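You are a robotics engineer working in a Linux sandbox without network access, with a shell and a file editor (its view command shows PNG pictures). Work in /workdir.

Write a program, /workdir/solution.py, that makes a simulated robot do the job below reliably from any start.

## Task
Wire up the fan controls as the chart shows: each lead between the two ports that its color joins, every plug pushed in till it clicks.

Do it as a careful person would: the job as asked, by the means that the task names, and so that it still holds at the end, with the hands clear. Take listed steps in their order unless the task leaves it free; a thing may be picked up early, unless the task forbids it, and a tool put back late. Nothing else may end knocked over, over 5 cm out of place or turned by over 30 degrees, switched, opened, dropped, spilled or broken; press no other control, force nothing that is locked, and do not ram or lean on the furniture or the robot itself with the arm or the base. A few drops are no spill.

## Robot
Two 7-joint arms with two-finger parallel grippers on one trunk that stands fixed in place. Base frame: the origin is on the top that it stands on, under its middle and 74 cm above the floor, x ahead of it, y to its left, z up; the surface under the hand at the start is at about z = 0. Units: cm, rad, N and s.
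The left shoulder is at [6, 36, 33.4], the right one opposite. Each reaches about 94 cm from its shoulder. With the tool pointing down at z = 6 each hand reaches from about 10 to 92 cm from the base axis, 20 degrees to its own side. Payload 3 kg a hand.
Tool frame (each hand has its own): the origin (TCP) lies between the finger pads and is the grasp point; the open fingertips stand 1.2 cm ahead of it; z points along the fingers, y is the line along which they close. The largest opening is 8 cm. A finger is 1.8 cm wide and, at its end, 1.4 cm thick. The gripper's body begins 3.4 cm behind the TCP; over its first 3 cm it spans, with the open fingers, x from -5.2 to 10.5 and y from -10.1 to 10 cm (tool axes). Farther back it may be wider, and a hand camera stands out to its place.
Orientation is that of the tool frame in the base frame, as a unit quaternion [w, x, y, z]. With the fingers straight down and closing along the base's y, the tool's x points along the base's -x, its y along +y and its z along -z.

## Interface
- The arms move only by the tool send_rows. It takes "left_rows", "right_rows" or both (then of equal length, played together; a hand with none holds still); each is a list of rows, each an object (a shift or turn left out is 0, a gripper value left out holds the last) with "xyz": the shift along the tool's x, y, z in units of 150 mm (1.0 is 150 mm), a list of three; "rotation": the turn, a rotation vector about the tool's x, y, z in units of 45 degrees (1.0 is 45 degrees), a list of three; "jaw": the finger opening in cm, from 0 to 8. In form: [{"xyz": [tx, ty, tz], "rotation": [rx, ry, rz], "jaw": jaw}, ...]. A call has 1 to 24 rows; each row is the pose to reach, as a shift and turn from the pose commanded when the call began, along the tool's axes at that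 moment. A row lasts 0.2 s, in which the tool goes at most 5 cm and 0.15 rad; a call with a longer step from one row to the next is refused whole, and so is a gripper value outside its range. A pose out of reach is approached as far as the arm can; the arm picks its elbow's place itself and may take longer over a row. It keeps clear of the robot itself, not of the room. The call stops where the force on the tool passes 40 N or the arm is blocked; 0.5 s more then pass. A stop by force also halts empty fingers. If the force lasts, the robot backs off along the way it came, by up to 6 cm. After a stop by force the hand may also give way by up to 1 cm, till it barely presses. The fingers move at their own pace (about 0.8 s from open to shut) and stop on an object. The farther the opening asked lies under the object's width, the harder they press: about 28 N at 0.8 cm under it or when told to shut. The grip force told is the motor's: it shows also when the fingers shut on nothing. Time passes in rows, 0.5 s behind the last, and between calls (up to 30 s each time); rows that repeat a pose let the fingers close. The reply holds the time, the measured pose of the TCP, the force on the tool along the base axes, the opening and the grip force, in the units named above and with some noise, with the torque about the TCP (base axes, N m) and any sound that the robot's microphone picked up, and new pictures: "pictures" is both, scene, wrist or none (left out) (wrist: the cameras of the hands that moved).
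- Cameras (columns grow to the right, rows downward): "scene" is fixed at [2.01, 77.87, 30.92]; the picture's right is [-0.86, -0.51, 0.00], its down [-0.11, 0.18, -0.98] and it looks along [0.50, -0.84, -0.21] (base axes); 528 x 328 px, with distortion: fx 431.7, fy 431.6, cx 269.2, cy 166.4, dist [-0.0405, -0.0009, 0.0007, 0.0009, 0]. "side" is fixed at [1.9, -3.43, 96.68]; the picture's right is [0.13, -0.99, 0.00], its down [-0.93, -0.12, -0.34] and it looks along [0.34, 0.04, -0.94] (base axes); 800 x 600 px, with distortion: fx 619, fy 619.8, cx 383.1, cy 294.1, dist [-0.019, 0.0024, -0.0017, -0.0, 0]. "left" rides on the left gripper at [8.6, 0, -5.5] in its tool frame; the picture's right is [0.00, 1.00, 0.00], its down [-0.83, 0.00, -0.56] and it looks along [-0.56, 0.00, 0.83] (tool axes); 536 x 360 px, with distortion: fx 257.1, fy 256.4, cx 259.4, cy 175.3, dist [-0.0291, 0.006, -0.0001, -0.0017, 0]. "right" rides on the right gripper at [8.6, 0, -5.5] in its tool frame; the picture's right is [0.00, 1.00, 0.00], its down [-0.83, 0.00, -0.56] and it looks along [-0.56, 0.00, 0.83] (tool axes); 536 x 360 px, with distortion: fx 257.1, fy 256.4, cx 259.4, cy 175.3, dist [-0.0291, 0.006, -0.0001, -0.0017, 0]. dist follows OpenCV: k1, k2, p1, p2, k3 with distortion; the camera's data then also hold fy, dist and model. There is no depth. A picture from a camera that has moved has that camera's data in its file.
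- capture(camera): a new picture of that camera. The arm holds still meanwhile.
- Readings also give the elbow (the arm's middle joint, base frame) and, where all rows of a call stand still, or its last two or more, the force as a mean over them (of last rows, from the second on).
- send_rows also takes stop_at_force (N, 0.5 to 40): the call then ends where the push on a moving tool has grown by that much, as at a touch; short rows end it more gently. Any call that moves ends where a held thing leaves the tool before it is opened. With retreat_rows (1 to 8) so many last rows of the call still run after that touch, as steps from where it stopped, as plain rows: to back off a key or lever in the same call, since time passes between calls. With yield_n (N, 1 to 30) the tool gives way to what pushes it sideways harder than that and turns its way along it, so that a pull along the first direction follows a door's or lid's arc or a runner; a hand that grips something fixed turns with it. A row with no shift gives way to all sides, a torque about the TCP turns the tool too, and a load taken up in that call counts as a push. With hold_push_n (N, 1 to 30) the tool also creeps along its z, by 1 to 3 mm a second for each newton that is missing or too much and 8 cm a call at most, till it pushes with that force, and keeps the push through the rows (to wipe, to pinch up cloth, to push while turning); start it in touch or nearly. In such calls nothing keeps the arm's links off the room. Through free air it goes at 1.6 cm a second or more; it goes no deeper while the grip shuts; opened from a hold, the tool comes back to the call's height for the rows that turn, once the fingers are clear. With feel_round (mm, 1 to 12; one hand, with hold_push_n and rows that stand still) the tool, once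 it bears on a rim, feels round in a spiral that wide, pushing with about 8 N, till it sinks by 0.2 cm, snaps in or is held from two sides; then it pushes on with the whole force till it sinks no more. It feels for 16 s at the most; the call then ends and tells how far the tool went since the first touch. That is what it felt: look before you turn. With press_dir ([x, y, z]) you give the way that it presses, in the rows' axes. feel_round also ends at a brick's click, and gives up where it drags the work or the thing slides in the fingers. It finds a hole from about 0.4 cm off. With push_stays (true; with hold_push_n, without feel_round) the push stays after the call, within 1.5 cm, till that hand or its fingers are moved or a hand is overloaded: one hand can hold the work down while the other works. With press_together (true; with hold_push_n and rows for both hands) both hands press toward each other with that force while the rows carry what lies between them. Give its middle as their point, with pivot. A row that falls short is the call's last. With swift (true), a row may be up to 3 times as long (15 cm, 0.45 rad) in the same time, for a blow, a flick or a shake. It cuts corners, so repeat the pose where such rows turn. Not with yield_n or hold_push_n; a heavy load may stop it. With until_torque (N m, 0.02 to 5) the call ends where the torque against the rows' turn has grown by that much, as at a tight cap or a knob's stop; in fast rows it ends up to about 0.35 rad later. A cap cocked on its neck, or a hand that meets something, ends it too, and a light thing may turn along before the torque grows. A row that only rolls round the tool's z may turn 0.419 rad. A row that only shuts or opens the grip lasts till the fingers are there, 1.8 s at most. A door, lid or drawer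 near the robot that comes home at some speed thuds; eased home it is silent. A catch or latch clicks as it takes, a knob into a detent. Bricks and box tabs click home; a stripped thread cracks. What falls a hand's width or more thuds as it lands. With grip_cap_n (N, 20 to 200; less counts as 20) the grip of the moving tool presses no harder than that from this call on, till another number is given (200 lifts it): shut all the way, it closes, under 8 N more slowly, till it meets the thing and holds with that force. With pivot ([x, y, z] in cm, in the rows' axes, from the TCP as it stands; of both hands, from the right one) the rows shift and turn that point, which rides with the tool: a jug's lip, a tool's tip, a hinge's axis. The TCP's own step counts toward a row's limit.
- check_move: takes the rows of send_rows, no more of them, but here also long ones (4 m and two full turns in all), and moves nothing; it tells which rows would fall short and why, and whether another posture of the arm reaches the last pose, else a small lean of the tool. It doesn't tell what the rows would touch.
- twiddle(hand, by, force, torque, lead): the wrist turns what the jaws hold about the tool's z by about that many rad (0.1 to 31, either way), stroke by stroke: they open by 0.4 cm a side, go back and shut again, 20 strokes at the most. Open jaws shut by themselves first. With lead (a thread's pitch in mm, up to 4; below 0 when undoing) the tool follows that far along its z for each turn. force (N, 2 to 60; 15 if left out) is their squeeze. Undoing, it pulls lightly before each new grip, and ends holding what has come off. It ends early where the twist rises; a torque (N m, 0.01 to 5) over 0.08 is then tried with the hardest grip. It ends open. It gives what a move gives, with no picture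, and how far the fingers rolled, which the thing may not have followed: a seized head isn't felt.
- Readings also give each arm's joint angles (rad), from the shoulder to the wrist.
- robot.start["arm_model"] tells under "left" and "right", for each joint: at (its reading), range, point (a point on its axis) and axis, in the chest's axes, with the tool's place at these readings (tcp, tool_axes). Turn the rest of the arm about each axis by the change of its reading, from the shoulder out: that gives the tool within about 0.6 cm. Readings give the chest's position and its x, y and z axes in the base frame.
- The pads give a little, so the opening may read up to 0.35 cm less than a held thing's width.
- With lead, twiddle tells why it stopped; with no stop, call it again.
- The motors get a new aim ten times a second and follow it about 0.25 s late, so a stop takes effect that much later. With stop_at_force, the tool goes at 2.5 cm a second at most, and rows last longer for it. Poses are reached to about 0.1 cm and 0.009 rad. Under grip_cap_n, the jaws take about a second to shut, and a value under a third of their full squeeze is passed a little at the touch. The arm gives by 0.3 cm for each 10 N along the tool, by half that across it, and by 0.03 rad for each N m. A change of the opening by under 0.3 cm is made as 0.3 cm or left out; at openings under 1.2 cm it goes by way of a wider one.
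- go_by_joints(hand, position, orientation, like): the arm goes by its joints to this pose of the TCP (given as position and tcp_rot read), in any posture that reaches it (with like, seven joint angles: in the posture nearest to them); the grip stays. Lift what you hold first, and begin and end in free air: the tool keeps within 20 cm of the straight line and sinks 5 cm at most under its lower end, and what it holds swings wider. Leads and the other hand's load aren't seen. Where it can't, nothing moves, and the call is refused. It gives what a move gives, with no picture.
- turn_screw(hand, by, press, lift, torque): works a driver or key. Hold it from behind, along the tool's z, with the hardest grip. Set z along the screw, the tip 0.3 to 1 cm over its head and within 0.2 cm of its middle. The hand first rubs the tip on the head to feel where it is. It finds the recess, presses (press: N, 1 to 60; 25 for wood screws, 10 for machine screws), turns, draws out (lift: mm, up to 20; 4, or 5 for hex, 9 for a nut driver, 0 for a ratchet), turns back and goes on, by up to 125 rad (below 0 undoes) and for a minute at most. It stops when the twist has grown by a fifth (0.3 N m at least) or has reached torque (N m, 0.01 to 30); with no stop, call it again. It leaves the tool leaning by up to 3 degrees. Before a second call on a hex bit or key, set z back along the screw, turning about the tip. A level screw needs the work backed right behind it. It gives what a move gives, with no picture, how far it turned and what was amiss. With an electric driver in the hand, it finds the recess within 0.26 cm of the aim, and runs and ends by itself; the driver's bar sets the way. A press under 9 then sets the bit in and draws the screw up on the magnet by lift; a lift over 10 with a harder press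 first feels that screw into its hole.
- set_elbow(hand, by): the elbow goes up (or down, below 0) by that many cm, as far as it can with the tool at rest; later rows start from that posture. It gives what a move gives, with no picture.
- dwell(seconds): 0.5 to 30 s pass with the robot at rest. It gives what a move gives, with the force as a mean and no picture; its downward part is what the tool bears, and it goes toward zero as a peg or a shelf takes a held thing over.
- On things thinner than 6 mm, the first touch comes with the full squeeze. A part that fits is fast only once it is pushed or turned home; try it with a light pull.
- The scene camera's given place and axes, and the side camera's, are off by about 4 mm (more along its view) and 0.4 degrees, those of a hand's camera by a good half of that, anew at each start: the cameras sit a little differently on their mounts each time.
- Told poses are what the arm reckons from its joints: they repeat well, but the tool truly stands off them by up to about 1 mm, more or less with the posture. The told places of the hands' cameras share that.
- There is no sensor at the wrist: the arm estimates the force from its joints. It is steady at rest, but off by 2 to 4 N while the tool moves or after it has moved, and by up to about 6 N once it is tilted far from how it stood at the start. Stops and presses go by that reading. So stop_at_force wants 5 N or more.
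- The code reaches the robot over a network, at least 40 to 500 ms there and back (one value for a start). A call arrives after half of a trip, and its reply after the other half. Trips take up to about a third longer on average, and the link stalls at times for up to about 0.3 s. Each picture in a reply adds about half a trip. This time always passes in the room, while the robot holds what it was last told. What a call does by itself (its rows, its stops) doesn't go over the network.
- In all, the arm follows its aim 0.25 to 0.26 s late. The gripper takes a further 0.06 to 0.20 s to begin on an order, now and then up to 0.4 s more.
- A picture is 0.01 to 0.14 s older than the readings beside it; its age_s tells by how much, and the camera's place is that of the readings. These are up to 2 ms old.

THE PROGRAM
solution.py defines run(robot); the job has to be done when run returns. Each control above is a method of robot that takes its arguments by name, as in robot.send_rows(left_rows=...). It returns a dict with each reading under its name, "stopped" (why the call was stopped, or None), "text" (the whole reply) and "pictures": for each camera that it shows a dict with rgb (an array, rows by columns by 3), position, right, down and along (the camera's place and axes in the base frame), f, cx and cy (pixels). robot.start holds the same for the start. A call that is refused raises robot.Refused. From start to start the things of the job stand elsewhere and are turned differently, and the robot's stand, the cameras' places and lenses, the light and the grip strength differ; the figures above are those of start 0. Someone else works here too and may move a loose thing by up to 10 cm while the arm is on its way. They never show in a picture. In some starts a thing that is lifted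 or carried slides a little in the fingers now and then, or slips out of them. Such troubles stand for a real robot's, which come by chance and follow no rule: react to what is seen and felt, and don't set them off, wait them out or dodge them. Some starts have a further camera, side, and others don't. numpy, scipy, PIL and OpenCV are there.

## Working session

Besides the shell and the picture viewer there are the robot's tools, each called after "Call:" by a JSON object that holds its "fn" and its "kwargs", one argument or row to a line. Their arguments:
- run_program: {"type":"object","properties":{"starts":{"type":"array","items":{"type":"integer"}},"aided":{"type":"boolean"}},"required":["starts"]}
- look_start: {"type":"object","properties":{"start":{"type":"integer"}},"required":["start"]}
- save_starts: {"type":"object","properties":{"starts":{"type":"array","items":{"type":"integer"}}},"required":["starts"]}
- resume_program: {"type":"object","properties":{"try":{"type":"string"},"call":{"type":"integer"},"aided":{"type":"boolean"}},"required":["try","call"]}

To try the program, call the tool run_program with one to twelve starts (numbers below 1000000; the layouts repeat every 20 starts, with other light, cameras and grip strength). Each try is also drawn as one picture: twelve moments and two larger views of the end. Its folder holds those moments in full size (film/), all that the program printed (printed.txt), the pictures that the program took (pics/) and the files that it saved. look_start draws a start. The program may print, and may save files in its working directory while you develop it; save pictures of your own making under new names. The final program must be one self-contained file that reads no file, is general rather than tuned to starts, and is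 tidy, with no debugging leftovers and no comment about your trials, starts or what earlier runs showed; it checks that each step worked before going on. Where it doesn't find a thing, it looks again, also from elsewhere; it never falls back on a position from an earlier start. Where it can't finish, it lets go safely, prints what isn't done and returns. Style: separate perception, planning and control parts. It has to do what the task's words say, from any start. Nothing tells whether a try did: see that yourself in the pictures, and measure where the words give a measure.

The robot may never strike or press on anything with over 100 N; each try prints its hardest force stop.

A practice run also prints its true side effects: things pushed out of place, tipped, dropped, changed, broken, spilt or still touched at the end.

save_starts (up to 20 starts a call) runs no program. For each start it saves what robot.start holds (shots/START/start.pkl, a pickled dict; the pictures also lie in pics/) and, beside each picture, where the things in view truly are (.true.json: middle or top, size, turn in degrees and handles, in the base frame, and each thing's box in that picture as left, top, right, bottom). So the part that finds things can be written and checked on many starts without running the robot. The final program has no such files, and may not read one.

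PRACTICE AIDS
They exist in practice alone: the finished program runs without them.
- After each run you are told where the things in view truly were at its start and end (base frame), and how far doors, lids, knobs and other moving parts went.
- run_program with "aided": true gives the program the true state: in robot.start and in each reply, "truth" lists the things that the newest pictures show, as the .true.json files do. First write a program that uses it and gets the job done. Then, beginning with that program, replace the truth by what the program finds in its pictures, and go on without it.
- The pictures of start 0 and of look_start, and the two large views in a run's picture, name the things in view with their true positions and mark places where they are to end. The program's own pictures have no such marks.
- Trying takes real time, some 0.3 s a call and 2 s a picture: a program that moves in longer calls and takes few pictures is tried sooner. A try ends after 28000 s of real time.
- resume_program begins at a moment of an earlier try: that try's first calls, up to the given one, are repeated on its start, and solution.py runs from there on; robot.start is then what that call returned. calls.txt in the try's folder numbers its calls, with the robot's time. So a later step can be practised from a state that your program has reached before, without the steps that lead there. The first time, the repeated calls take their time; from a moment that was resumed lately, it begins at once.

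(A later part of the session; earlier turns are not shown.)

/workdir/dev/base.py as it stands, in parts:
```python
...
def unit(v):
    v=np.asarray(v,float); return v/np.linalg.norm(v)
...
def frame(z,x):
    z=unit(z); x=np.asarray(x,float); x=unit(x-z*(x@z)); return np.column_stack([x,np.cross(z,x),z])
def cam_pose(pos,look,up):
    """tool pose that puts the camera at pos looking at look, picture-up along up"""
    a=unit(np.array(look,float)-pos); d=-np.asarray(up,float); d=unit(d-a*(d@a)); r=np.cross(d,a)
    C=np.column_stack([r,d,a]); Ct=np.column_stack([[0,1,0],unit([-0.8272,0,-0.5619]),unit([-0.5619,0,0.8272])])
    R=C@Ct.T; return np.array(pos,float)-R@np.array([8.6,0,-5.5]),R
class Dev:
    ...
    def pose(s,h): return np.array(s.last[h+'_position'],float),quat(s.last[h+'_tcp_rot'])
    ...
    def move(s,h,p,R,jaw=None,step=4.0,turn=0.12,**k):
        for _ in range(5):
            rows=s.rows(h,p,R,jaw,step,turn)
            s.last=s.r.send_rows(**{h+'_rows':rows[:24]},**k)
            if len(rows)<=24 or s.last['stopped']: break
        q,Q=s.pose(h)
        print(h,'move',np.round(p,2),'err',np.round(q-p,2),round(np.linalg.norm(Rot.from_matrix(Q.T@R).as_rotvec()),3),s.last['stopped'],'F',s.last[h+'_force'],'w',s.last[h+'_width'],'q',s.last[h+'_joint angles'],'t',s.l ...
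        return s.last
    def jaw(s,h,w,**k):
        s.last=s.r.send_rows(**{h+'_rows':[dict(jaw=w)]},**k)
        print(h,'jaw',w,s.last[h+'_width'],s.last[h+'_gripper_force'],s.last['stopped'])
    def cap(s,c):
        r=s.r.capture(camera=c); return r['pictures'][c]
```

```bash
cd /workdir; ls runs/002_start0 runs/002_start0/pics runs/002_start0/film; cat runs/002_start0/calls.txt | cut -c1-150; cat > tmp/m.py <<'E'
import sys,cv2,numpy as np
out=sys.argv[1]; cols=int(sys.argv[2]); sc=float(sys.argv[3]); fs=sys.argv[4:]
ims=[]
for f in fs:
    im=cv2.imread(f); im=cv2.resize(im,None,fx=sc,fy=sc,interpolation=cv2.INTER_CUBIC if sc>1 else cv2.INTER_AREA)
    cv2.putText(im,f.split('/')[-1][:-4],(3,14),0,0.5,(255,0,255),1); ims.append(im)
h=max(i.shape[0] for i in ims); w=max(i.shape[1] for i in ims)
rows=(len(ims)+cols-1)//cols; M=np.zeros((rows*h,cols*w,3),np.uint8)
for k,i in enumerate(ims): M[k//cols*h:k//cols*h+i.shape[0],k%cols*w:k%cols*w+i.shape[1]]=i
cv2.imwrite(out,M)
E
python3 tmp/m.py tmp/a.png 3 1 $(ls runs/002_start0/pics/*_{left,right}.png | grep -v 000_ | sort)
```

```text
runs/002_start0:
calls.txt
film
film.png
pics
printed.txt
solution.py

runs/002_start0/film:
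00_0s.png
01_5s.png
02_5s.png
03_11s.png
04_19s.png
05_19s.png
06_29s.png
07_29s.png
08_35s.png
09_37s.png
10_37s.png
11_37s.png

runs/002_start0/pics:
000_left.json
000_left.png
000_right.json
000_right.png
000_scene.json
000_scene.png
000_side.json
000_side.png
004_left.json
004_left.png
005_left.json
005_left.png
007_left.json
007_left.png
009_left.json
009_left.png
013_right.json
013_right.png
017_right.json
017_right.png
022_right.json
022_right.png
023_left.json
023_left.png
025_right.json
025_right.png
029_right.json
029_right.png
030_scene.json
030_scene.png
031_side.json
031_side.png
1 2.8 s send_rows
2 5.3 s send_rows
3 5.5 s capture
4 5.8 s capture
5 7.2 s send_rows
6 7.3 s capture
7 9.0 s send_rows
8 9.2 s capture
9 11.3 s send_rows
10 13.8 s send_rows
11 14.0 s capture
12 15.9 s send_rows
13 18.8 s send_rows
14 19.0 s capture
15 21.8 s send_rows
16 23.8 s send_rows
17 29.1 s send_rows
18 29.3 s capture
19 29.6 s capture
20 33.2 s send_rows
21 33.4 s capture
22 35.4 s send_rows
23 36.3 s send_rows
24 36.5 s capture
25 36.8 s capture
26 37.2 s capture
```

View /workdir/tmp/a.png

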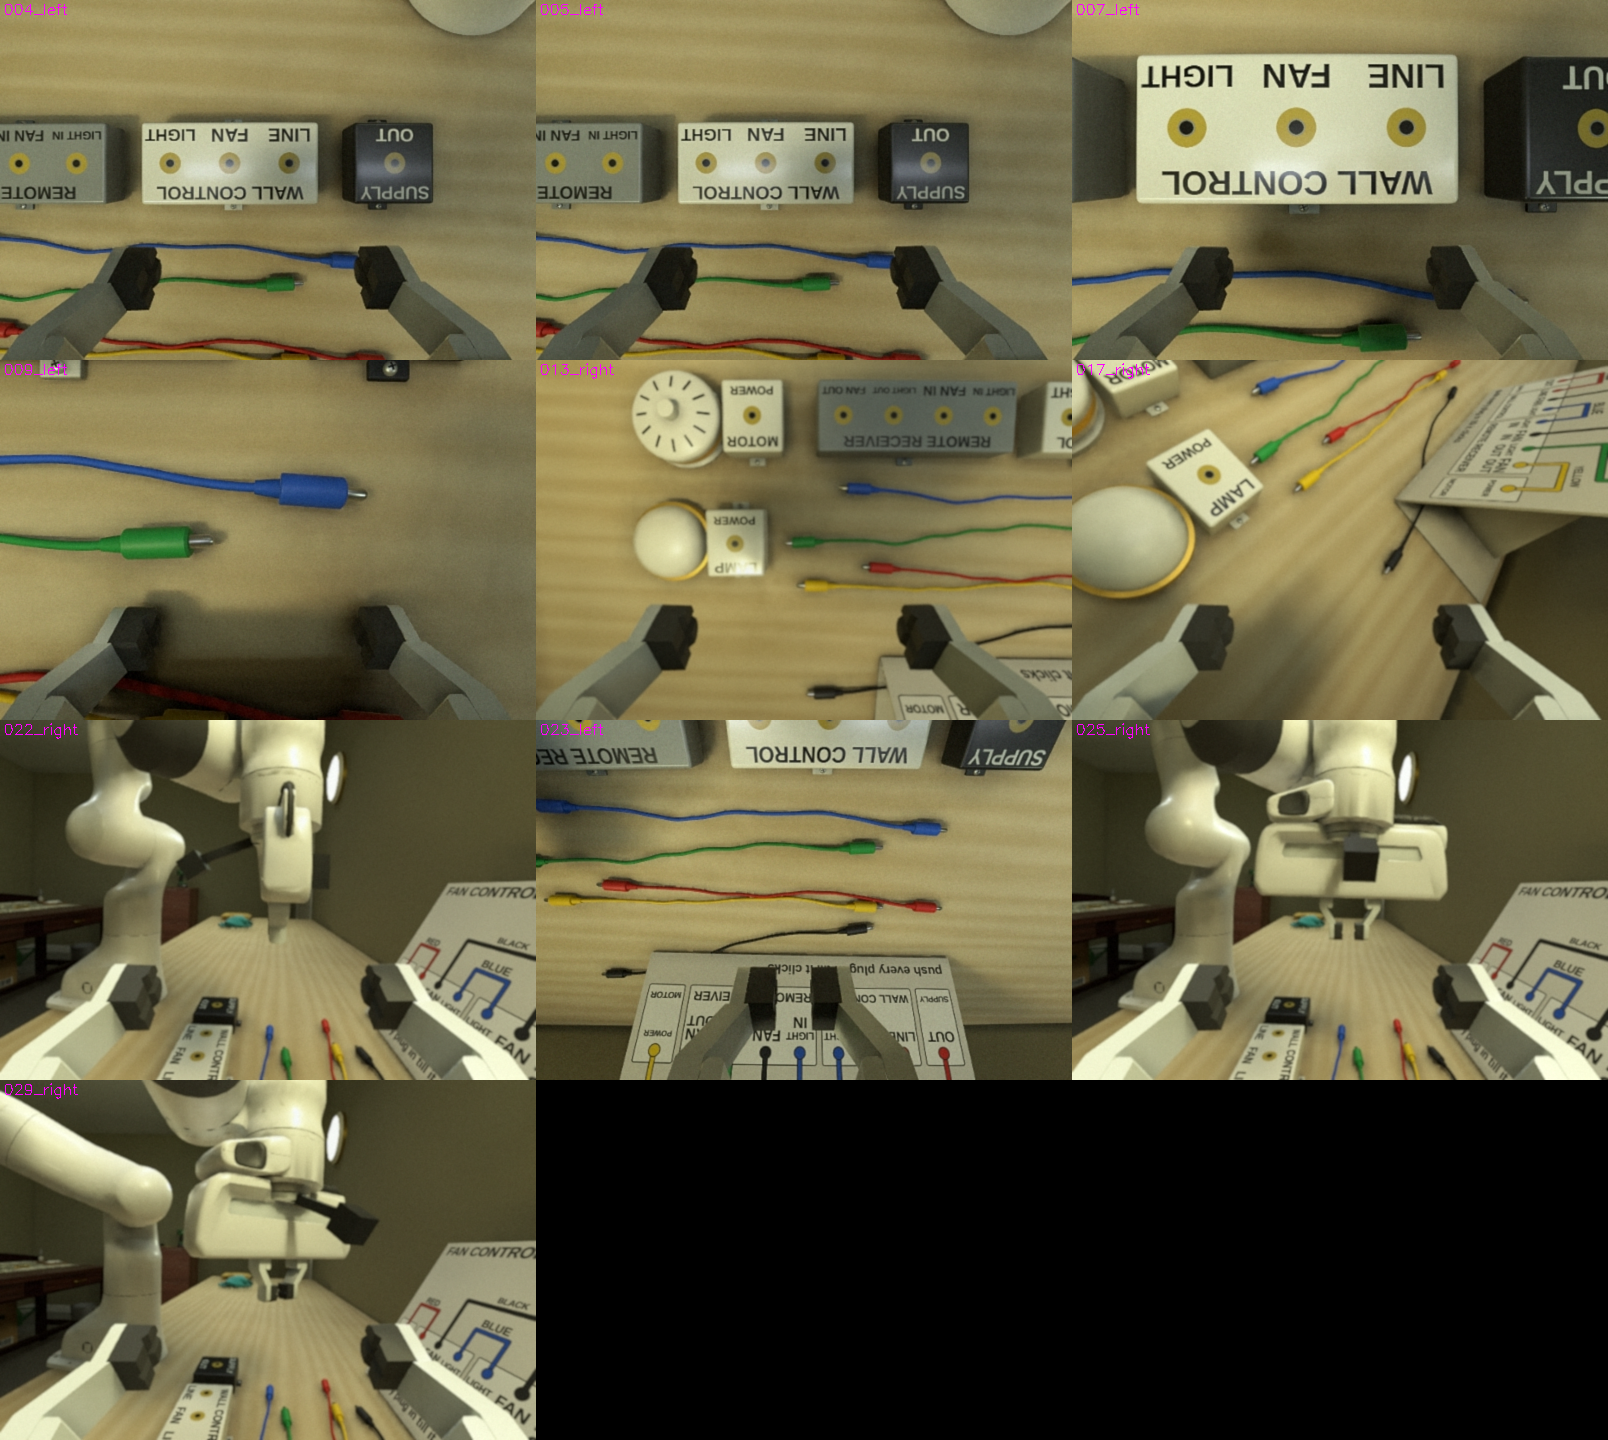

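View /workdir/runs/002_start0/film.png

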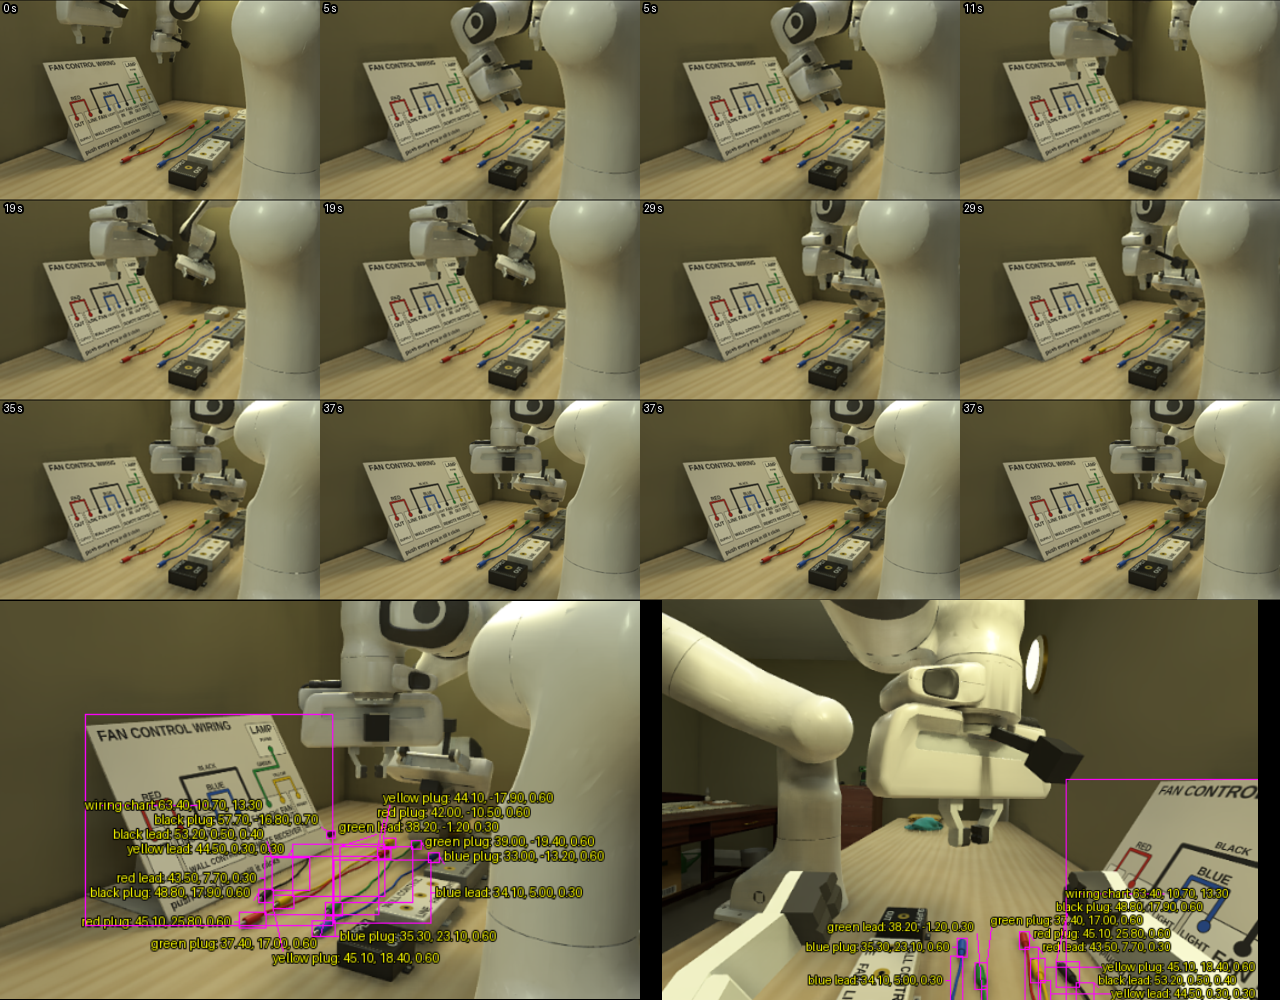

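```bash
cd /workdir; cat > tmp/c.py <<'E'
import sys,cv2,numpy as np
# out cols  file:x0,y0,x1,y1:scale ...
out=sys.argv[1]; cols=int(sys.argv[2]); ims=[]
for a in sys.argv[3:]:
    f,b,sc=a.split(':'); x0,y0,x1,y1=map(int,b.split(',')); sc=float(sc)
    im=cv2.resize(cv2.imread(f)[y0:y1,x0:x1],None,fx=sc,fy=sc,interpolation=cv2.INTER_CUBIC); ims.append(im)
h=max(i.shape[0] for i in ims); w=max(i.shape[1] for i in ims)
rows=(len(ims)+cols-1)//cols; M=np.zeros((rows*h,cols*w,3),np.uint8)
for k,i in enumerate(ims): M[k//cols*h:k//cols*h+i.shape[0],k%cols*w:k%cols*w+i.shape[1]]=i
cv2.imwrite(out,M)
E
P=runs/002_start0/pics; python3 tmp/c.py tmp/a.png 3 $P/009_left.png:80,100,380,320:1.8 $P/022_right.png:160,40,340,230:3 $P/025_right.png:170,40,390,230:2.5 $P/009_left.png:240,100,380,170:4 $P/004_left.png:80,230,200,330:4.5 $P/017_right.png:290,60,470,250:3
```

```text
(no output)
```

View /workdir/tmp/a.png

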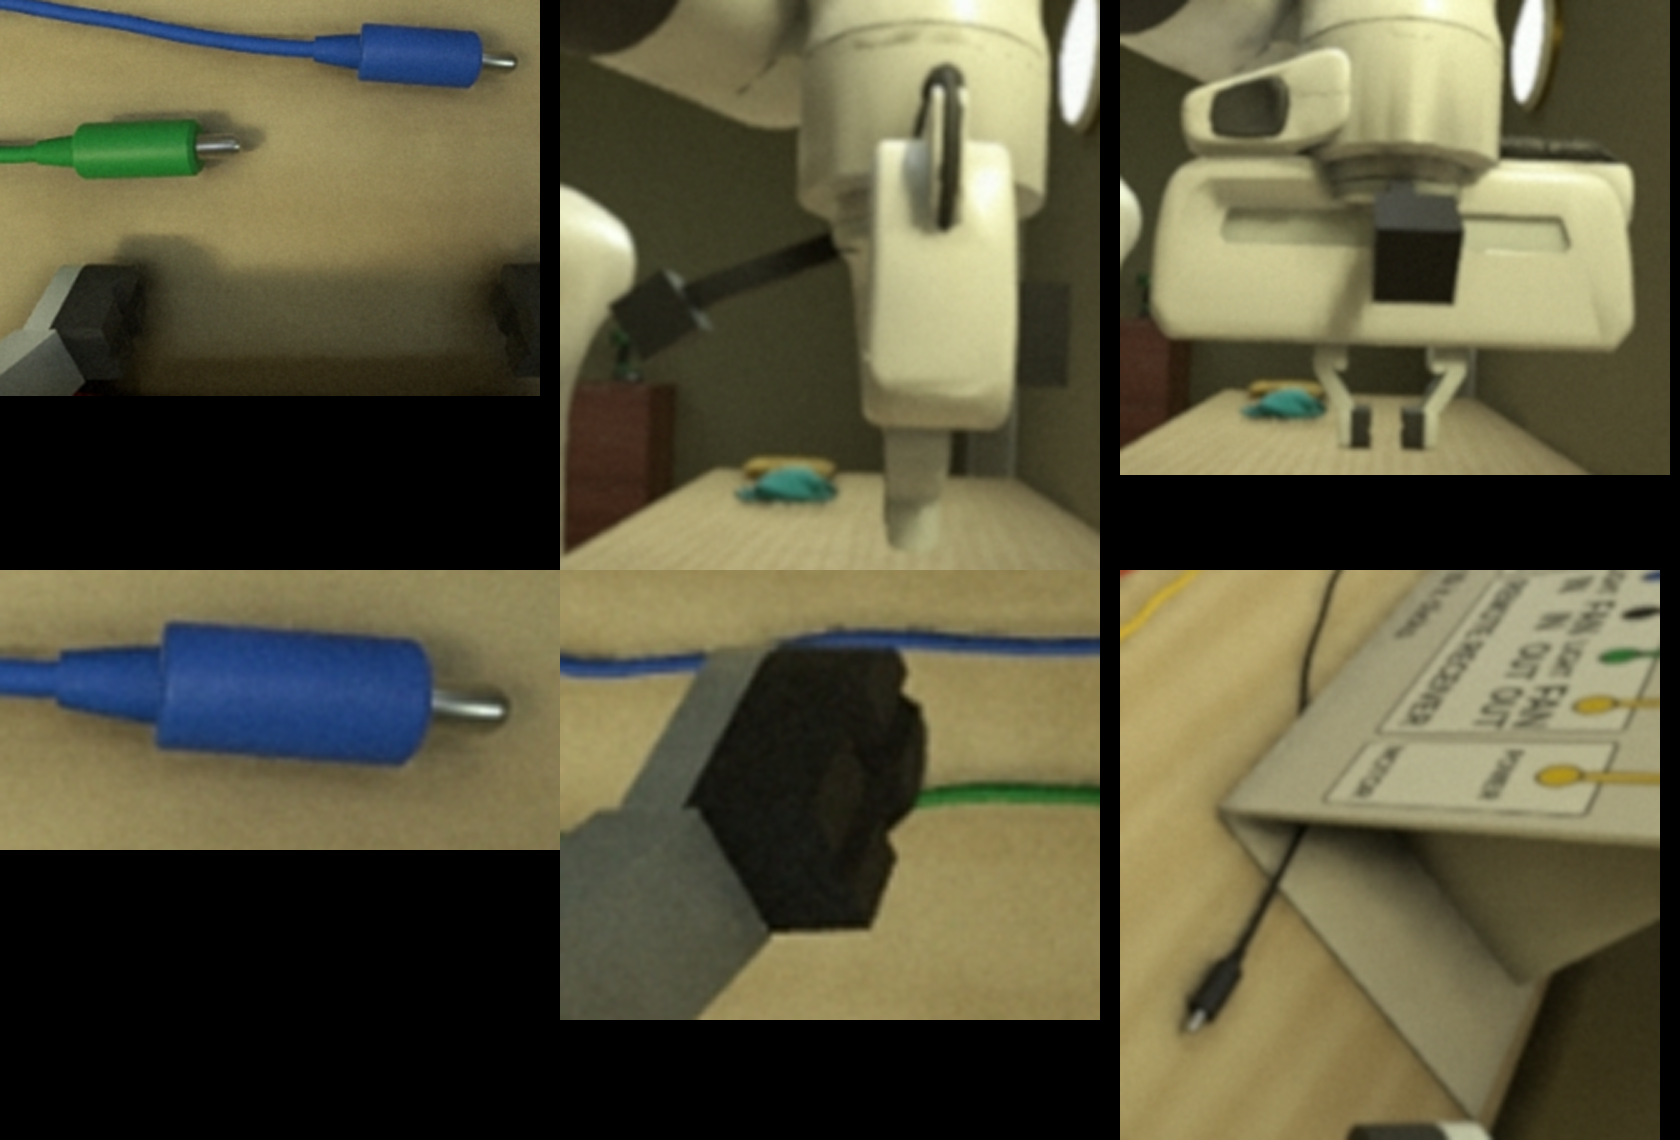

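```bash
cd /workdir; cat > dev/geo.py <<'E'
import json,cv2,numpy as np
class C:
    def __init__(s,f):
        if isinstance(f,str):
            f=f[:-4] if f.endswith('.png') else f
            j=json.load(open(f+'.json')); s.rgb=cv2.imread(f+'.png')[:,:,::-1].copy()
        else: j=f; s.rgb=f['rgb']
        s.j=dict(j,rgb=s.rgb)
        s.p=np.array(j['position'],float); s.R=np.column_stack([j['right'],j['down'],j['along']])
        s.K=np.array([[j['f'],0,j['cx']],[0,j['fy'],j['cy']],[0,0,1]]); s.d=np.array(j['dist'],float)
    def ray(s,u,v):
        x=cv2.undistortPoints(np.array([[[u,v]]],float),s.K,s.d)[0,0]; r=s.R@np.r_[x,1]; return r/np.linalg.norm(r)
    def at(s,u,v,z=0,ax=2):
        r=s.ray(u,v); return s.p+r*(z-s.p[ax])/r[ax]
    def px(s,P):
        Q=(np.atleast_2d(P)-s.p)@s.R
        return cv2.projectPoints(Q,np.zeros(3),np.zeros(3),s.K,s.d)[0][:,0]
def tri(obs):
    A=np.zeros((3,3));b=np.zeros(3)
    for c,u,v in obs:
        r=c.ray(u,v); M=np.eye(3)-np.outer(r,r); A+=M;b+=M@c.p
    return np.linalg.solve(A,b)
np.set_printoptions(precision=2,suppress=True,linewidth=160)
E
cat > tmp/t.py <<'E'
import sys; sys.path.insert(0,'dev')
from geo import *
c=C('shots/0/pics/000_side')
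for p in [(708,150),(724,470),(100,80),(560,128),(0,520),(540,590),(362,472),(190,460),(546,500)]: print(p,c.at(*p))
P='runs/002_start0/pics/'
a,b=C(P+'004_left'),C(P+'007_left')
print(tri([(a,289,162.5),(b,334,127)]),tri([(a,170,163),(b,114.5,127)]))
for p in [(66,55),(385,56),(386,203),(65,203),(334,127),(334+19.5,127),(334+7.5,127),(224,127),(114.5,127)]: print(p,b.at(*p,3.6))
r=C(P+'013_right')
for p in [(216,55),(307,55),(358,55),(408,56),(457,56),(199,184),(283,22),(480,24),(283,92),(187,20),(247,20),(247,92),(97,52),(185,52)]: print(p,r.at(*p,3.6))
c=C(P+'009_left')
for p in [(255,129),(279,131),(281,115),(279,146),(347,134),(367,135.5)]: print(p,c.at(*p,0.65))
c=C(P+'022_right')
print(c.p)
for p in [(178,144),(196,130),(208,148),(190,160),(198,150),(262,176),(292,180),(300,135),(316,135),(316,168),(268,182),(276,182),(270,222),(286,222),(240,100),(240,60),(322,100),(238,120)]: print(p,c.at(*p,10,1)-[35,10,20])
c=C(P+'025_right')
for p in [(250,178),(262,205),(262,219),(270,219),(283,219),(296,219),(296,204),(308,178),(308,190),(186,150),(376,150),(186,105),(195,80),(260,58),(322,80)]: print(p,c.at(*p,10,1)-[35,10,20])
E
python3 tmp/t.py
```

```text
(708, 150) [ 72.02 -54.09   0.  ]
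(724, 470) [ 15.22 -53.85   0.  ]
(100, 80) [72.75 60.34  0.  ]
(560, 128) [ 73.19 -27.05  -0.  ]
(0, 520) [-5.94 52.76  0.  ]
(540, 590) [ -4.85 -26.85   0.  ]
(362, 472) [8.02 0.57 0.  ]
(190, 460) [ 6.33 26.74  0.  ]
(546, 500) [  7.53 -27.15   0.  ]
[25.85 17.5   3.22] [25.86  7.52  3.42]
(66, 55) [22.62  5.4   3.6 ]
(385, 56) [22.71 19.74  3.6 ]
(386, 203) [29.33 19.73  3.6 ]
(65, 203) [29.28  5.37  3.6 ]
(334, 127) [25.92 17.4   3.6 ]
(353.5, 127) [25.92 18.27  3.6 ]
(341.5, 127) [25.92 17.73  3.6 ]
(224, 127) [25.92 12.51  3.6 ]
(114.5, 127) [25.89  7.62  3.6 ]
(216, 55) [ 25.82 -24.39   3.6 ]
(307, 55) [ 25.83 -15.41   3.6 ]
(358, 55) [ 25.8  -10.34   3.6 ]
(408, 56) [25.85 -5.32  3.6 ]
(457, 56) [25.79 -0.32  3.6 ]
(199, 184) [ 38.68 -26.37   3.6 ]
(283, 22) [ 22.69 -17.79   3.6 ]
(480, 24) [22.67  1.84  3.6 ]
(283, 92) [ 29.41 -17.77   3.6 ]
(187, 20) [ 22.46 -27.18   3.6 ]
(247, 20) [ 22.5  -21.31   3.6 ]
(247, 92) [ 29.41 -21.36   3.6 ]
(97, 52) [ 25.41 -36.24   3.6 ]
(185, 52) [ 25.51 -27.45   3.6 ]
(255, 129) [35.11 20.83  0.65]
(279, 131) [35.18 21.79  0.65]
(281, 115) [34.54 21.86  0.65]
(279, 146) [35.78 21.79  0.65]
(347, 134) [35.28 24.52  0.65]
(367, 135.5) [35.33 25.33  0.65]
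[ 33.4  -18.37  24.7 ]
(178, 144) [-11.02   0.     6.95]
(196, 130) [-9.06  0.    8.56]
(208, 148) [-7.68  0.    6.62]
(190, 160) [-9.64  0.    5.22]
(198, 150) [-8.78  0.    6.36]
(262, 176) [-1.62  0.    3.72]
(292, 180) [1.71 0.   3.39]
(300, 135) [2.41 0.   8.38]
(316, 135) [4.16 0.   8.44]
(316, 168) [4.31 0.   4.8 ]
(268, 182) [-0.93  0.    3.08]
(276, 182) [-0.05  0.    3.11]
(270, 222) [-0.55  0.   -1.38]
(286, 222) [ 1.22  0.   -1.32]
(240, 100) [-4.31  0.   12.  ]
(240, 60) [-4.45  0.   16.38]
(322, 100) [ 4.68  0.   12.29]
(238, 120) [-4.46  0.    9.8 ]
(250, 178) [-2.93  0.    3.44]
(262, 205) [-1.5   0.    0.48]
(262, 219) [-1.45  0.   -1.09]
(270, 219) [-0.56  0.   -1.06]
(283, 219) [ 0.88  0.   -1.  ]
(296, 219) [ 2.33  0.   -0.95]
(296, 204) [2.26 0.   0.72]
(308, 178) [3.47 0.   3.66]
(308, 190) [3.52 0.   2.33]
(186, 150) [-10.11   0.     6.3 ]
(376, 150) [10.86  0.    7.01]
(186, 105) [-10.25   0.    11.26]
(195, 80) [-9.33  0.   14.03]
(260, 58) [-2.27  0.   16.64]
(322, 80) [ 4.6   0.   14.47]
```

```bash
cd /workdir; cat > dev/kin.py <<'E'
import numpy as np
from scipy.spatial.transform import Rotation as Rot
class Arm:
    def __init__(s,start,h):
        m=start['arm_model'][h]; c=np.array(start['chest position']); A=np.array(start['chest axes']).T
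        s.at=np.array(m['at']); s.lim=np.array(m['range']); s.pt=np.array(m['point'])@A.T+c; s.ax=np.array(m['axis'])@A.T
        s.ax/=np.linalg.norm(s.ax,axis=1)[:,None]
        s.tcp=A@np.array(m['tcp'])+c; s.R=A@np.array(m['tool_axes']).T
    def fk(s,q):
        R=np.eye(3); t=np.zeros(3); P=[];Ax=[]
        Rs=Rot.from_rotvec(s.ax*(np.array(q)-s.at)[:,None]).as_matrix()
        for i in range(7):
            P.append(R@s.pt[i]+t); Ax.append(R@s.ax[i])
            t=t+R@(s.pt[i]-Rs[i]@s.pt[i]); R=R@Rs[i]
        return R@s.tcp+t,R@s.R,np.array(P),np.array(Ax)
E
cat > tmp/t.py <<'E'
import sys,pickle; sys.path.insert(0,'dev')
from kin import *; from geo import *
st=pickle.load(open('shots/0/start.pkl','rb'))
a=Arm(st,'right')
for q in ([0.0, 0.312, -0.204, 2.224, 0.82, 1.386, -0.063],[0.18, 0.565, -0.017, 2.651, 1.655, 2.152, -0.127]):
    p,R,P,A=a.fk(q); print(p);print(R);print(P);print(A)
    for y in (-10.3,10.3): print('hand end',p+R@[0,y,-4],p+R@[0,y,-10])
for s in range(20):
    st=pickle.load(open(f'shots/{s}/start.pkl','rb')); print(s,st['chest position'],st['chest axes'][0],st['arm_model']['left']['point'][0],st['left_position'],st['right_position'],st['left_width'])
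E
python3 tmp/t.py
```

```text
[ 50.53 -31.86  15.98]
[[-0.66  0.68 -0.3 ]
 [ 0.27  0.6   0.76]
 [ 0.7   0.42 -0.58]]
[[  6.02 -36.    33.38]
 [  6.02 -36.    33.38]
 [ 15.73 -35.99  63.46]
 [ 23.41 -37.66  60.98]
 [ 51.36 -44.84  34.33]
 [ 51.36 -44.84  34.33]
 [ 53.57 -39.43  21.77]]
[[ 0.    0.    1.  ]
 [-0.    1.    0.  ]
 [ 0.31  0.    0.95]
 [ 0.19  0.98 -0.06]
 [ 0.55 -0.16 -0.82]
 [ 0.72  0.58  0.38]
 [-0.3   0.76 -0.58]]
hand end [ 44.71 -41.03  13.95] [ 46.53 -45.57  17.43]
hand end [ 58.78 -28.75  22.63] [ 60.6  -33.29  26.11]
[33.38 -9.17 20.41]
[[-0.02  1.   -0.03]
 [-0.54  0.01  0.84]
 [ 0.84  0.03  0.53]]
[[  6.02 -36.    33.38]
 [  6.02 -36.    33.38]
 [ 22.67 -32.96  60.08]
 [ 29.54 -31.85  55.65]
 [ 34.91 -31.31  16.74]
 [ 34.91 -31.31  16.74]
 [ 33.68 -17.61  15.06]]
[[ 0.    0.    1.  ]
 [-0.18  0.98  0.  ]
 [ 0.53  0.1   0.84]
 [-0.17  0.99 -0.01]
 [-0.07 -0.02 -1.  ]
 [ 0.99  0.08 -0.07]
 [-0.03  0.84  0.53]]
hand end [ 23.2  -12.68  17.92] [ 23.38 -17.75  14.71]
hand end [ 43.79 -12.42  18.62] [ 43.96 -17.48  15.41]
0 [0.01, -0.0, 33.38] [1.0, 0.0004, 0.0] [6.0, 36.0, 0.0] [54.12, 26.17, 32.77] [59.57, -21.42, 24.96] 8.0
1 [0.0, -0.01, 33.39] [1.0, 0.0004, 0.0] [6.0, 36.0, 0.0] [54.45, 20.84, 26.14] [52.51, -26.94, 26.54] 7.99
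2 [-0.01, 0.01, 33.39] [1.0, 0.0, 0.0] [6.0, 36.0, 0.0] [63.98, 16.02, 33.5] [51.1, -31.64, 35.42] 8.0
3 [0.0, -0.0, 33.41] [1.0, 0.0004, 0.0] [6.0, 36.0, 0.0] [50.88, 23.46, 26.23] [49.07, -26.86, 30.42] 8.0
4 [-0.01, 0.01, 33.4] [1.0, 0.0, 0.0] [6.0, 36.0, 0.0] [61.81, 20.13, 32.72] [49.05, -24.74, 29.21] 7.99
5 [-0.0, 0.01, 33.38] [1.0, 0.0, 0.0] [6.0, 36.0, 0.0] [62.35, 29.95, 32.79] [51.75, -26.63, 34.63] 8.01
6 [0.01, 0.0, 33.42] [1.0, 0.0, 0.0] [6.0, 36.0, 0.0] [62.83, 23.23, 31.54] [58.77, -26.66, 29.22] 8.0
7 [-0.02, -0.0, 33.4] [1.0, 0.0, 0.0] [6.0, 36.0, 0.0] [52.25, 20.22, 28.22] [48.49, -20.13, 31.14] 8.01
8 [-0.01, -0.0, 33.38] [1.0, 0.0004, 0.0] [6.0, 36.0, 0.0] [63.41, 23.5, 30.19] [55.19, -21.69, 29.0] 8.02
9 [-0.02, 0.01, 33.4] [1.0, 0.0, 0.0] [6.0, 36.0, 0.0] [52.64, 23.72, 31.91] [49.77, -16.83, 35.26] 8.0
10 [-0.01, 0.0, 33.39] [1.0, 0.0, 0.0] [6.0, 36.0, 0.0] [65.65, 13.72, 34.34] [57.34, -38.29, 29.87] 8.0
11 [-0.01, -0.0, 33.4] [1.0, 0.0, 0.0] [6.0, 36.0, 0.0] [51.86, 23.51, 33.77] [62.88, -24.58, 28.18] 8.0
12 [0.0, 0.01, 33.4] [1.0, 0.0, 0.0] [6.0, 36.0, 0.0] [55.45, 17.57, 25.53] [57.99, -24.21, 26.62] 8.01
13 [-0.01, -0.01, 33.4] [1.0, 0.0, 0.0] [6.0, 36.0, 0.0] [62.74, 13.29, 27.05] [48.8, -26.69, 30.78] 8.0
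14 [-0.01, 0.01, 33.39] [1.0, 0.0, 0.0] [6.0, 36.0, 0.0] [61.62, 26.89, 33.45] [49.02, -26.99, 25.83] 8.0
15 [0.01, 0.01, 33.39] [1.0, 0.0, 0.0] [6.0, 36.0, 0.0] [50.28, 18.44, 35.43] [64.57, -23.81, 28.41] 8.01
16 [0.01, 0.0, 33.4] [1.0, 0.0004, 0.0] [6.0, 36.0, 0.0] [56.36, 26.47, 30.54] [49.81, -22.27, 27.56] 8.0
17 [-0.03, -0.02, 33.39] [1.0, 0.0, 0.0] [6.0, 36.0, 0.0] [51.28, 17.22, 32.04] [48.68, -19.94, 32.06] 7.99
18 [-0.02, -0.01, 33.41] [1.0, 0.0, 0.0] [6.0, 36.0, 0.0] [57.62, 17.14, 30.92] [60.23, -23.14, 30.09] 8.0
19 [-0.01, 0.0, 33.4] [1.0, 0.0004, 0.0] [6.0, 36.0, 0.0] [54.57, 4.45, 28.71] [56.82, -38.37, 25.3] 8.0
```

```bash
cd /workdir; cat > dev/e2.py <<'E'
def plugs(rep):
    for t in rep.get('truth',[]) if isinstance(rep.get('truth'),list) else rep['truth']['things']:
        if t['name'].startswith('blue'): print('   ',{k:v for k,v in t.items() if k not in('box','size')})
def run(robot):
    d=Dev(robot)
    D=frame([0,0,-1],[-1,0,0])
    d.move('right',[40,-30,30],D)
    a=np.array([np.cos(np.radians(86)),np.sin(np.radians(86)),0])
    R=frame([0,0,-1],a); c=np.array([35.3,23.1,0.65])-0.2*a
    d.move('left',c+[0,0,10],R,jaw=3.0); d.cap('left')
    d.move('left',c+[0,0,2],R); d.cap('left')
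    d.move('left',c+[0,0,0.2],R,stop_at_force=6,step=0.3); print(d.last['text'])
    p,_=d.pose('left'); d.move('left',p+[0,0,0.15],R)
    d.jaw('left',0); d.cap('left')
    d.move('left',[35,16,14],R); d.cap('left'); plugs(robot.capture(camera='side'))
    R2=frame([0,0,-1],[1,0,0])
    d.move('left',[38,12,16],R2); d.cap('left')
    p,Q=cam_pose(np.array([38,-12,17.]),[38,12,10],[0,0,1]); d.move('right',[38,-20,25],frame([0,0,-1],[0,1,0])); 
    a=unit([0,1,-0.5]); 
    Q=frame([0,0.5,-0.87],[0,-1,0])
    d.move('right',[38,-20,25],D)
    d.move('right',[38,-10,14],frame([0,0.6,-0.8],[0,-1,0])); d.cap('right')
    d.cap('scene'); plugs(robot.capture(camera='side'))
E
cat dev/base.py dev/e2.py > solution.py
```

```text
(no output)
```

Call:
{"fn": "run_program", "kwargs": {
  "starts": [0],
  "aided": true
}}

```text
start 0: the program ran to its end; ended at 29 s after 20 calls; force stops 0; side effects: fw blue lead a is still touched; picture: runs/003_start0/film.png
truly, at the start (base frame, cm): blue lead middle [34.1, 5.0, 0.3]; blue plug middle [35.3, 23.1, 0.6], turned 176.0 degrees; blue plug middle [33.0, -13.2, 0.6], turned -3.0 degrees; green lead middle [38.2, -1.2, 0.3]; green plug middle [37.4, 17.0, 0.6], turned -178.0 degrees; green plug middle [39.0, -19.4, 0.6], turned 3.0 degrees; red lead middle [43.5, 7.7, 0.3]; red plug middle [45.1, 25.8, 0.6], turned 174.0 degrees; red plug middle [42.0, -10.5, 0.6], turned -4.0 degrees; yellow lead middle [44.5, 0.3, 0.3]; yellow plug middle [45.1, 18.4, 0.6], turned 177.0 degrees; yellow plug middle [44.1, -17.9, 0.6], turned -1.0 degrees; black lead middle [53.2, 0.5, 0.4]; black plug middle [48.8, 17.9, 0.6], turned -169.0 degrees; black plug middle [57.7, -16.8, 0.7], turned 1.0 degrees; wiring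 chart middle [63.4, 10.7, 13.3], turned -92.0 degrees
truly, at the end (base frame, cm): blue lead middle [31.0, 2.4, 6.8]; blue plug middle [38.2, 12.0, 15.3], turned 88.0 degrees; blue plug middle [31.9, -13.7, 0.7], turned -168.0 degrees; green lead middle [38.2, -1.2, 0.3]; green plug middle [37.4, 17.0, 0.6], turned -178.0 degrees; green plug middle [39.0, -19.4, 0.6], turned 3.0 degrees; red lead middle [43.5, 7.7, 0.3]; red plug middle [45.1, 25.8, 0.6], turned 174.0 degrees; red plug middle [42.0, -10.5, 0.6], turned -4.0 degrees; yellow lead middle [44.5, 0.3, 0.3]; yellow plug middle [45.1, 18.4, 0.6], turned 177.0 degrees; yellow plug middle [44.1, -17.9, 0.6], turned -1.0 degrees; black lead middle [53.2, 0.5, 0.4]; black plug middle [48.8, 17.9, 0.6], turned -169.0 degrees; black plug middle [57.7, -16.8, 0.7], turned 1.0 degrees; wiring chart middle [63.4, 10.7, 13.3], turned -92.0 degrees
83, 0.0]
left_force: [0.2, -0.4, -0.3]
left_ft_torque: [0.0, -0.1, 0.26]
left_width: 2.98
left_gripper_force: 0.1
left_joint angles: [0.422, 0.321, -0.016, 2.89, -0.061, -0.068, -1.171]
left_elbow: [22.3, 28.81, 60.8]
right_position: [39.96, -30.0, 30.0]
right_tcp_rot: [-0.001, -0.001, 1.0, 0.0]
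right_force: [0.7, 0.6, 0.6]
right_ft_torque: [0.06, 0.24, -0.02]
right_width: 8.0
right_gripper_force: 0.0
right_joint angles: [0.155, -0.606, 0.021, 2.735, 0.014, 1.012, 0.162]
right_elbow: [-5.1, -37.59, 64.1]
left joints allow a turn about the tool's z of: [3.491, -4.363]
chest position: [0.01, -0.0, 33.38]
chest axes: [[1.0, 0.0, 0.0], [0.0, 1.0, 0.0], [0.0, 0.0, 1.0]]
stopped in row 7 (left hand): the force on the tool changed by as much as was asked; the commanded pose now lies on the row's line, as far along as the tool got
left move [35.26 22.93  1.33] err [-0.01 -0.03  0.02] 0.007 None F [0.4, -0.8, -1.4] w 2.98 q [0.405, 0.316, -0.003, 2.897, -0.065, -0.075, -1.173] t 10.2
left jaw 0 1.18 28.2 None
left move [35 16 14] err [ 0.01 -0.06  0.06] 0.004 None F [-0.8, -0.5, -1.8] w 1.18 q [0.469, -0.176, 0.15, 2.875, 0.052, 0.443, -1.068] t 13.1
    {'name': 'blue lead', 'centre': [34.3, 1.0, 5.2], 'corners': [[34.9, 14.1, 13.3], [33.2, -13.2, 0.7], [33.2, -13.2, 0.7], [34.9, 14.1, 13.3]], 'top_z': 13.3}
    {'name': 'blue plug', 'centre': [35.1, 16.2, 13.3], 'yaw': 173.0, 'tilt': 91, 'foot_top_z': [12.5, 14.1]}
    {'name': 'blue plug', 'centre': [32.9, -15.3, 0.7], 'yaw': -8.0, 'tilt': 90, 'foot_top_z': [-0.1, 1.4]}
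left move [38 12 16] err [ 0.06  0.02 -0.06] 0.008 None F [0.4, -0.8, -1.2] w 1.18 q [0.637, -0.108, 0.005, 2.723, 0.009, 0.527, -2.515] t 17.2
right move [ 38 -20  25] err [-0.01 -0.02 -0.05] 0.004 None F [-0.5, 1.1, -1.7] w 8.0 q [-0.033, -0.534, 0.524, 2.768, 0.335, 0.876, 1.78] t 21.0
right move [ 38 -20  25] err [0.1  0.03 0.09] 0.005 None F [-0.4, 1.5, 1.3] w 8.0 q [0.255, -0.482, 0.218, 2.773, 0.14, 0.846, 0.354] t 24.5
right move [ 38 -10  14] err [-0.02  0.04 -0.04] 0.007 None F [-1.2, -1.0, -1.1] w 8.0 q [1.361, -0.033, -0.733, 2.717, 1.494, 0.482, -2.33] t 28.0
    {'name': 'blue lead', 'centre': [31.0, 2.4, 6.8], 'corners': [[31.5, -11.6, 0.7], [31.5, -11.6, 0.7], [36.2, 12.0, 15.3], [31.9, 11.0, 13.2]], 'top_z': 15.3}
    {'name': 'blue plug', 'centre': [38.2, 12.0, 15.3], 'yaw': 88.0, 'tilt': 90, 'foot_top_z': [14.5, 16.0]}
    {'name': 'blue plug', 'centre': [31.9, -13.7, 0.7], 'yaw': -168.0, 'tilt': 90, 'foot_top_z': [-0.3, 1.6]}
```

```bash
cd /workdir; R=runs/003_start0; head -8 $R/printed.txt | cut -c1-250; python3 tmp/m.py tmp/a.png 3 1 $(ls $R/pics/*_{left,right,scene}.png | grep -v 000_ | sort); python3 tmp/c.py tmp/b.png 2 $(ls $R/pics/*_side.png | grep -v 000_ | sed 's/$/:100,100,700,450:1.3/')
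```

```text
right move [ 40 -30  30] err [-0.09  0.   -0.01] 0.004 None F [0.7, 0.2, 0.6] w 8.0 q [0.155, -0.611, 0.019, 2.74, 0.014, 1.009, 0.162] t 1.9
left move [35.29 22.9  10.65] err [ 0.03 -0.03 -0.03] 0.006 None F [0.5, -0.4, 0.6] w 2.98 q [0.398, -0.119, 0.024, 2.972, 0.002, 0.286, -1.222] t 5.3
left move [35.29 22.9   2.65] err [0.   0.02 0.  ] 0.004 None F [-0.2, 0.9, -0.8] w 2.98 q [0.414, 0.253, -0.009, 2.908, -0.059, -0.016, -1.175] t 6.8
left move [35.29 22.9   0.85] err [-0.03  0.03  0.33] 0.003 stopped in row 7 (left hand): the force on the tool changed by as much as was asked; the commanded pose now lies on the row's line, as far along as the tool got F [0.2, -0.4, -0.3] w 2.98 q 
time: 9.3
left_position: [35.26, 22.93, 1.18]
left_tcp_rot: [-0.001, 0.731, 0.683, 0.0]
left_force: [0.2, -0.4, -0.3]
```

View /workdir/tmp/a.png

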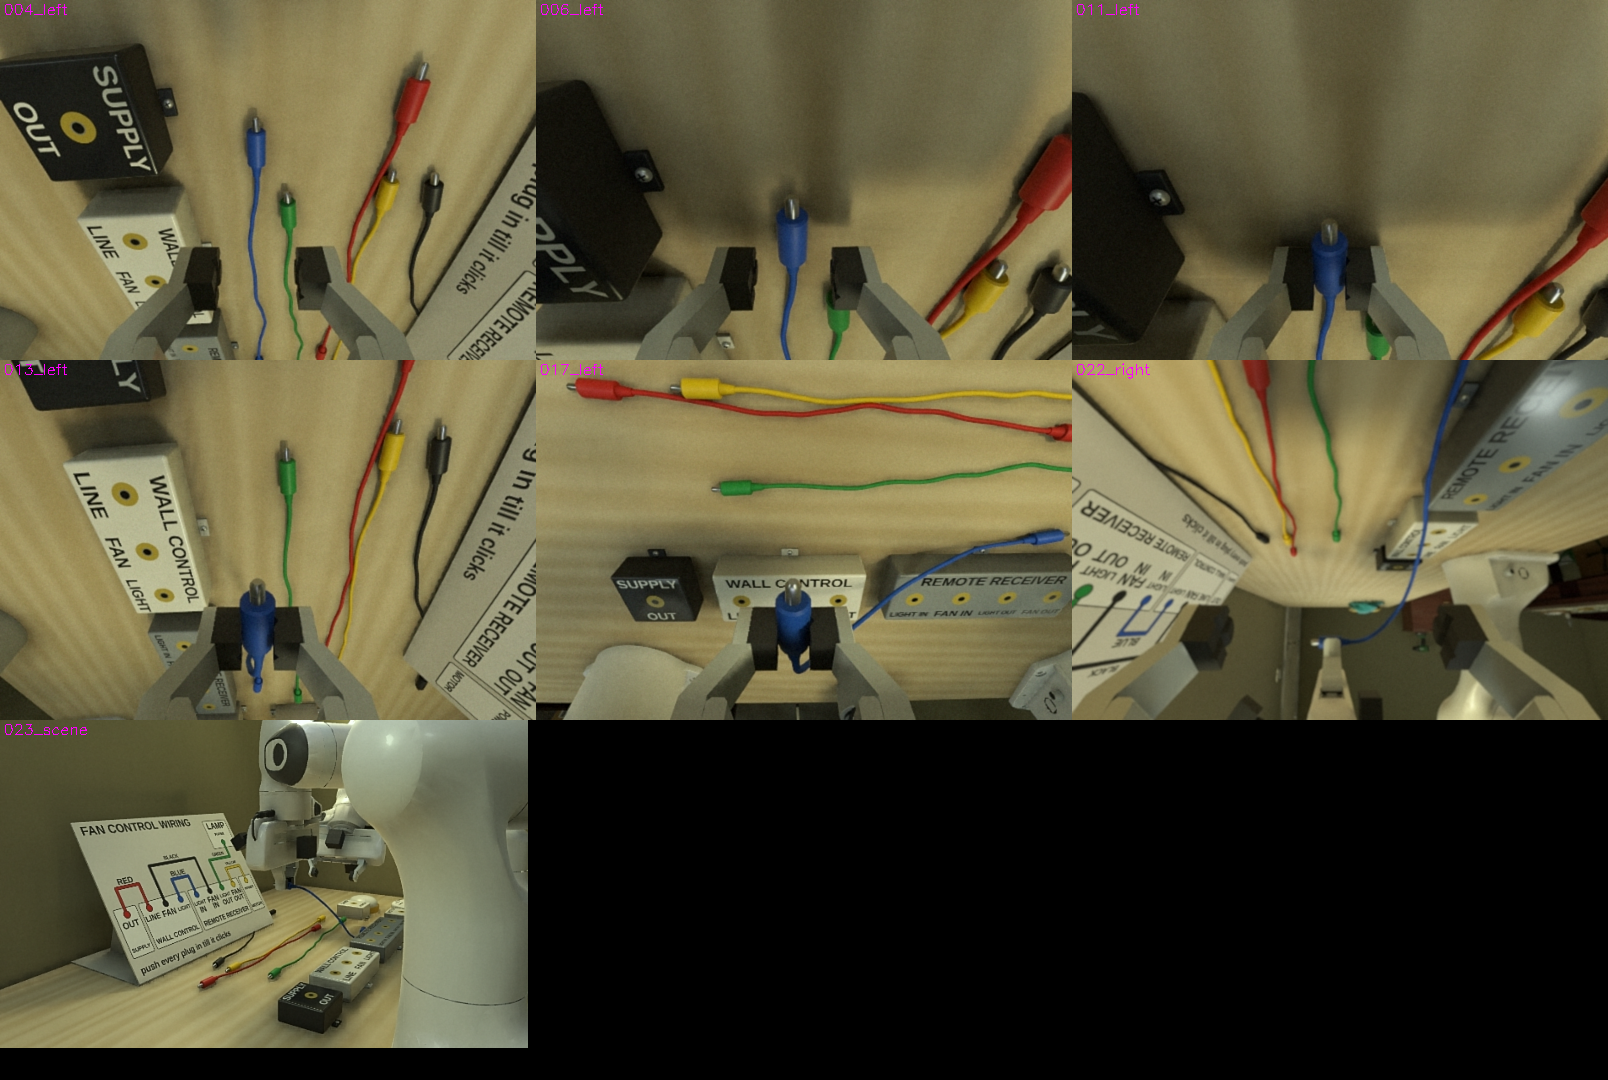

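```bash
cd /workdir; cat runs/003_start0/calls.txt | head -12 | tr '\n' ';'; cat >> dev/base.py <<'E'
    def path(s,h,poses,**k):
        p0,R0=s.pose(h)
        rows=[dict(xyz=list(R0.T@(np.array(p,float)-p0)/15),rotation=list(Rot.from_matrix(R0.T@R).as_rotvec()/(np.pi/4))) for p,R in poses]
        s.last=s.r.send_rows(**{h+'_rows':rows},**k)
        q,Q=s.pose(h)
        print(h,'path',np.round(poses[-1][0],2),'err',np.round(q-poses[-1][0],2),s.last['stopped'],'F',s.last[h+'_force'],'w',s.last[h+'_width'],'t',s.last['time'])
        return s.last
    def inhand(s,h,col,cam=None):
        rep=s.r.capture(camera=cam or h); p,R=s.pose(h)
        T=rep['truth']; T=T if isinstance(T,list) else T['things']
        pl=[t for t in T if t['name']==col+' plug']; ld=[t for t in T if t['name']==col+' lead']
        if not pl: print('no plug'); return None
        t=min(pl,key=lambda t:np.linalg.norm(t['centre']-p)); c=np.array(t['centre'])
        print('   plug',t['centre'],'yaw',t.get('yaw'),'tilt',t.get('tilt'),t.get('foot_top_z'),'in tool',np.round(R.T@(c-p),2),'others',[(u['centre'],u.get('tilt')) for u in pl if u is not t],[(l['corners'],l['top_z']) for l in ld])
        return c,t
def lean(yaw,tau):
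    u=np.array([np.cos(np.radians(yaw)),np.sin(np.radians(yaw)),0]); t=np.radians(tau)
    return frame(-u*np.sin(t)-np.array([0,0,1])*np.cos(t),u)
E
cat > dev/e3.py <<'E'
def run(robot):
    d=Dev(robot); h='left'
    R=lean(0,45)
    d.move(h,[32,10,14],lean(45,25)); d.move(h,[20,8,12],R)
    piv=np.array([0,0,0.65]); L=2.5; wall=22.5
    def at(b,back=0):
        b=np.radians(b); tip=np.array([wall-0.17-back,8,3.3-0.3])
        return tip+(L-0.17)*np.array([-np.sin(b),0,np.cos(b)])-R@piv
    d.move(h,at(45,0.5),R); d.inhand(h,'blue')
    for b0,b1 in ((45,30),(30,15),(15,0)):
        d.path(h,[(at(b),R) for b in np.linspace(b0,b1,5)]+[(at(b1),R)]*2); d.inhand(h,'blue')
    d.move(h,at(0,0.5),R); d.inhand(h,'blue')
    d.move(h,at(0,0.5)+[0,0,4],R)
    d.move(h,[26.3,7.5,8],R); d.inhand(h,'blue')
    d.cap('scene'); d.cap('side')
E
cat dev/base.py dev/e3.py > solution.py
```

```text
1 1.9 s send_rows;2 5.3 s send_rows;3 5.5 s capture;4 6.8 s send_rows;5 7.0 s capture;6 9.3 s send_rows;7 10.2 s send_rows;8 11.3 s send_rows;9 11.5 s capture;10 13.1 s send_rows;11 13.3 s capture;12 13.6 s capture;
```

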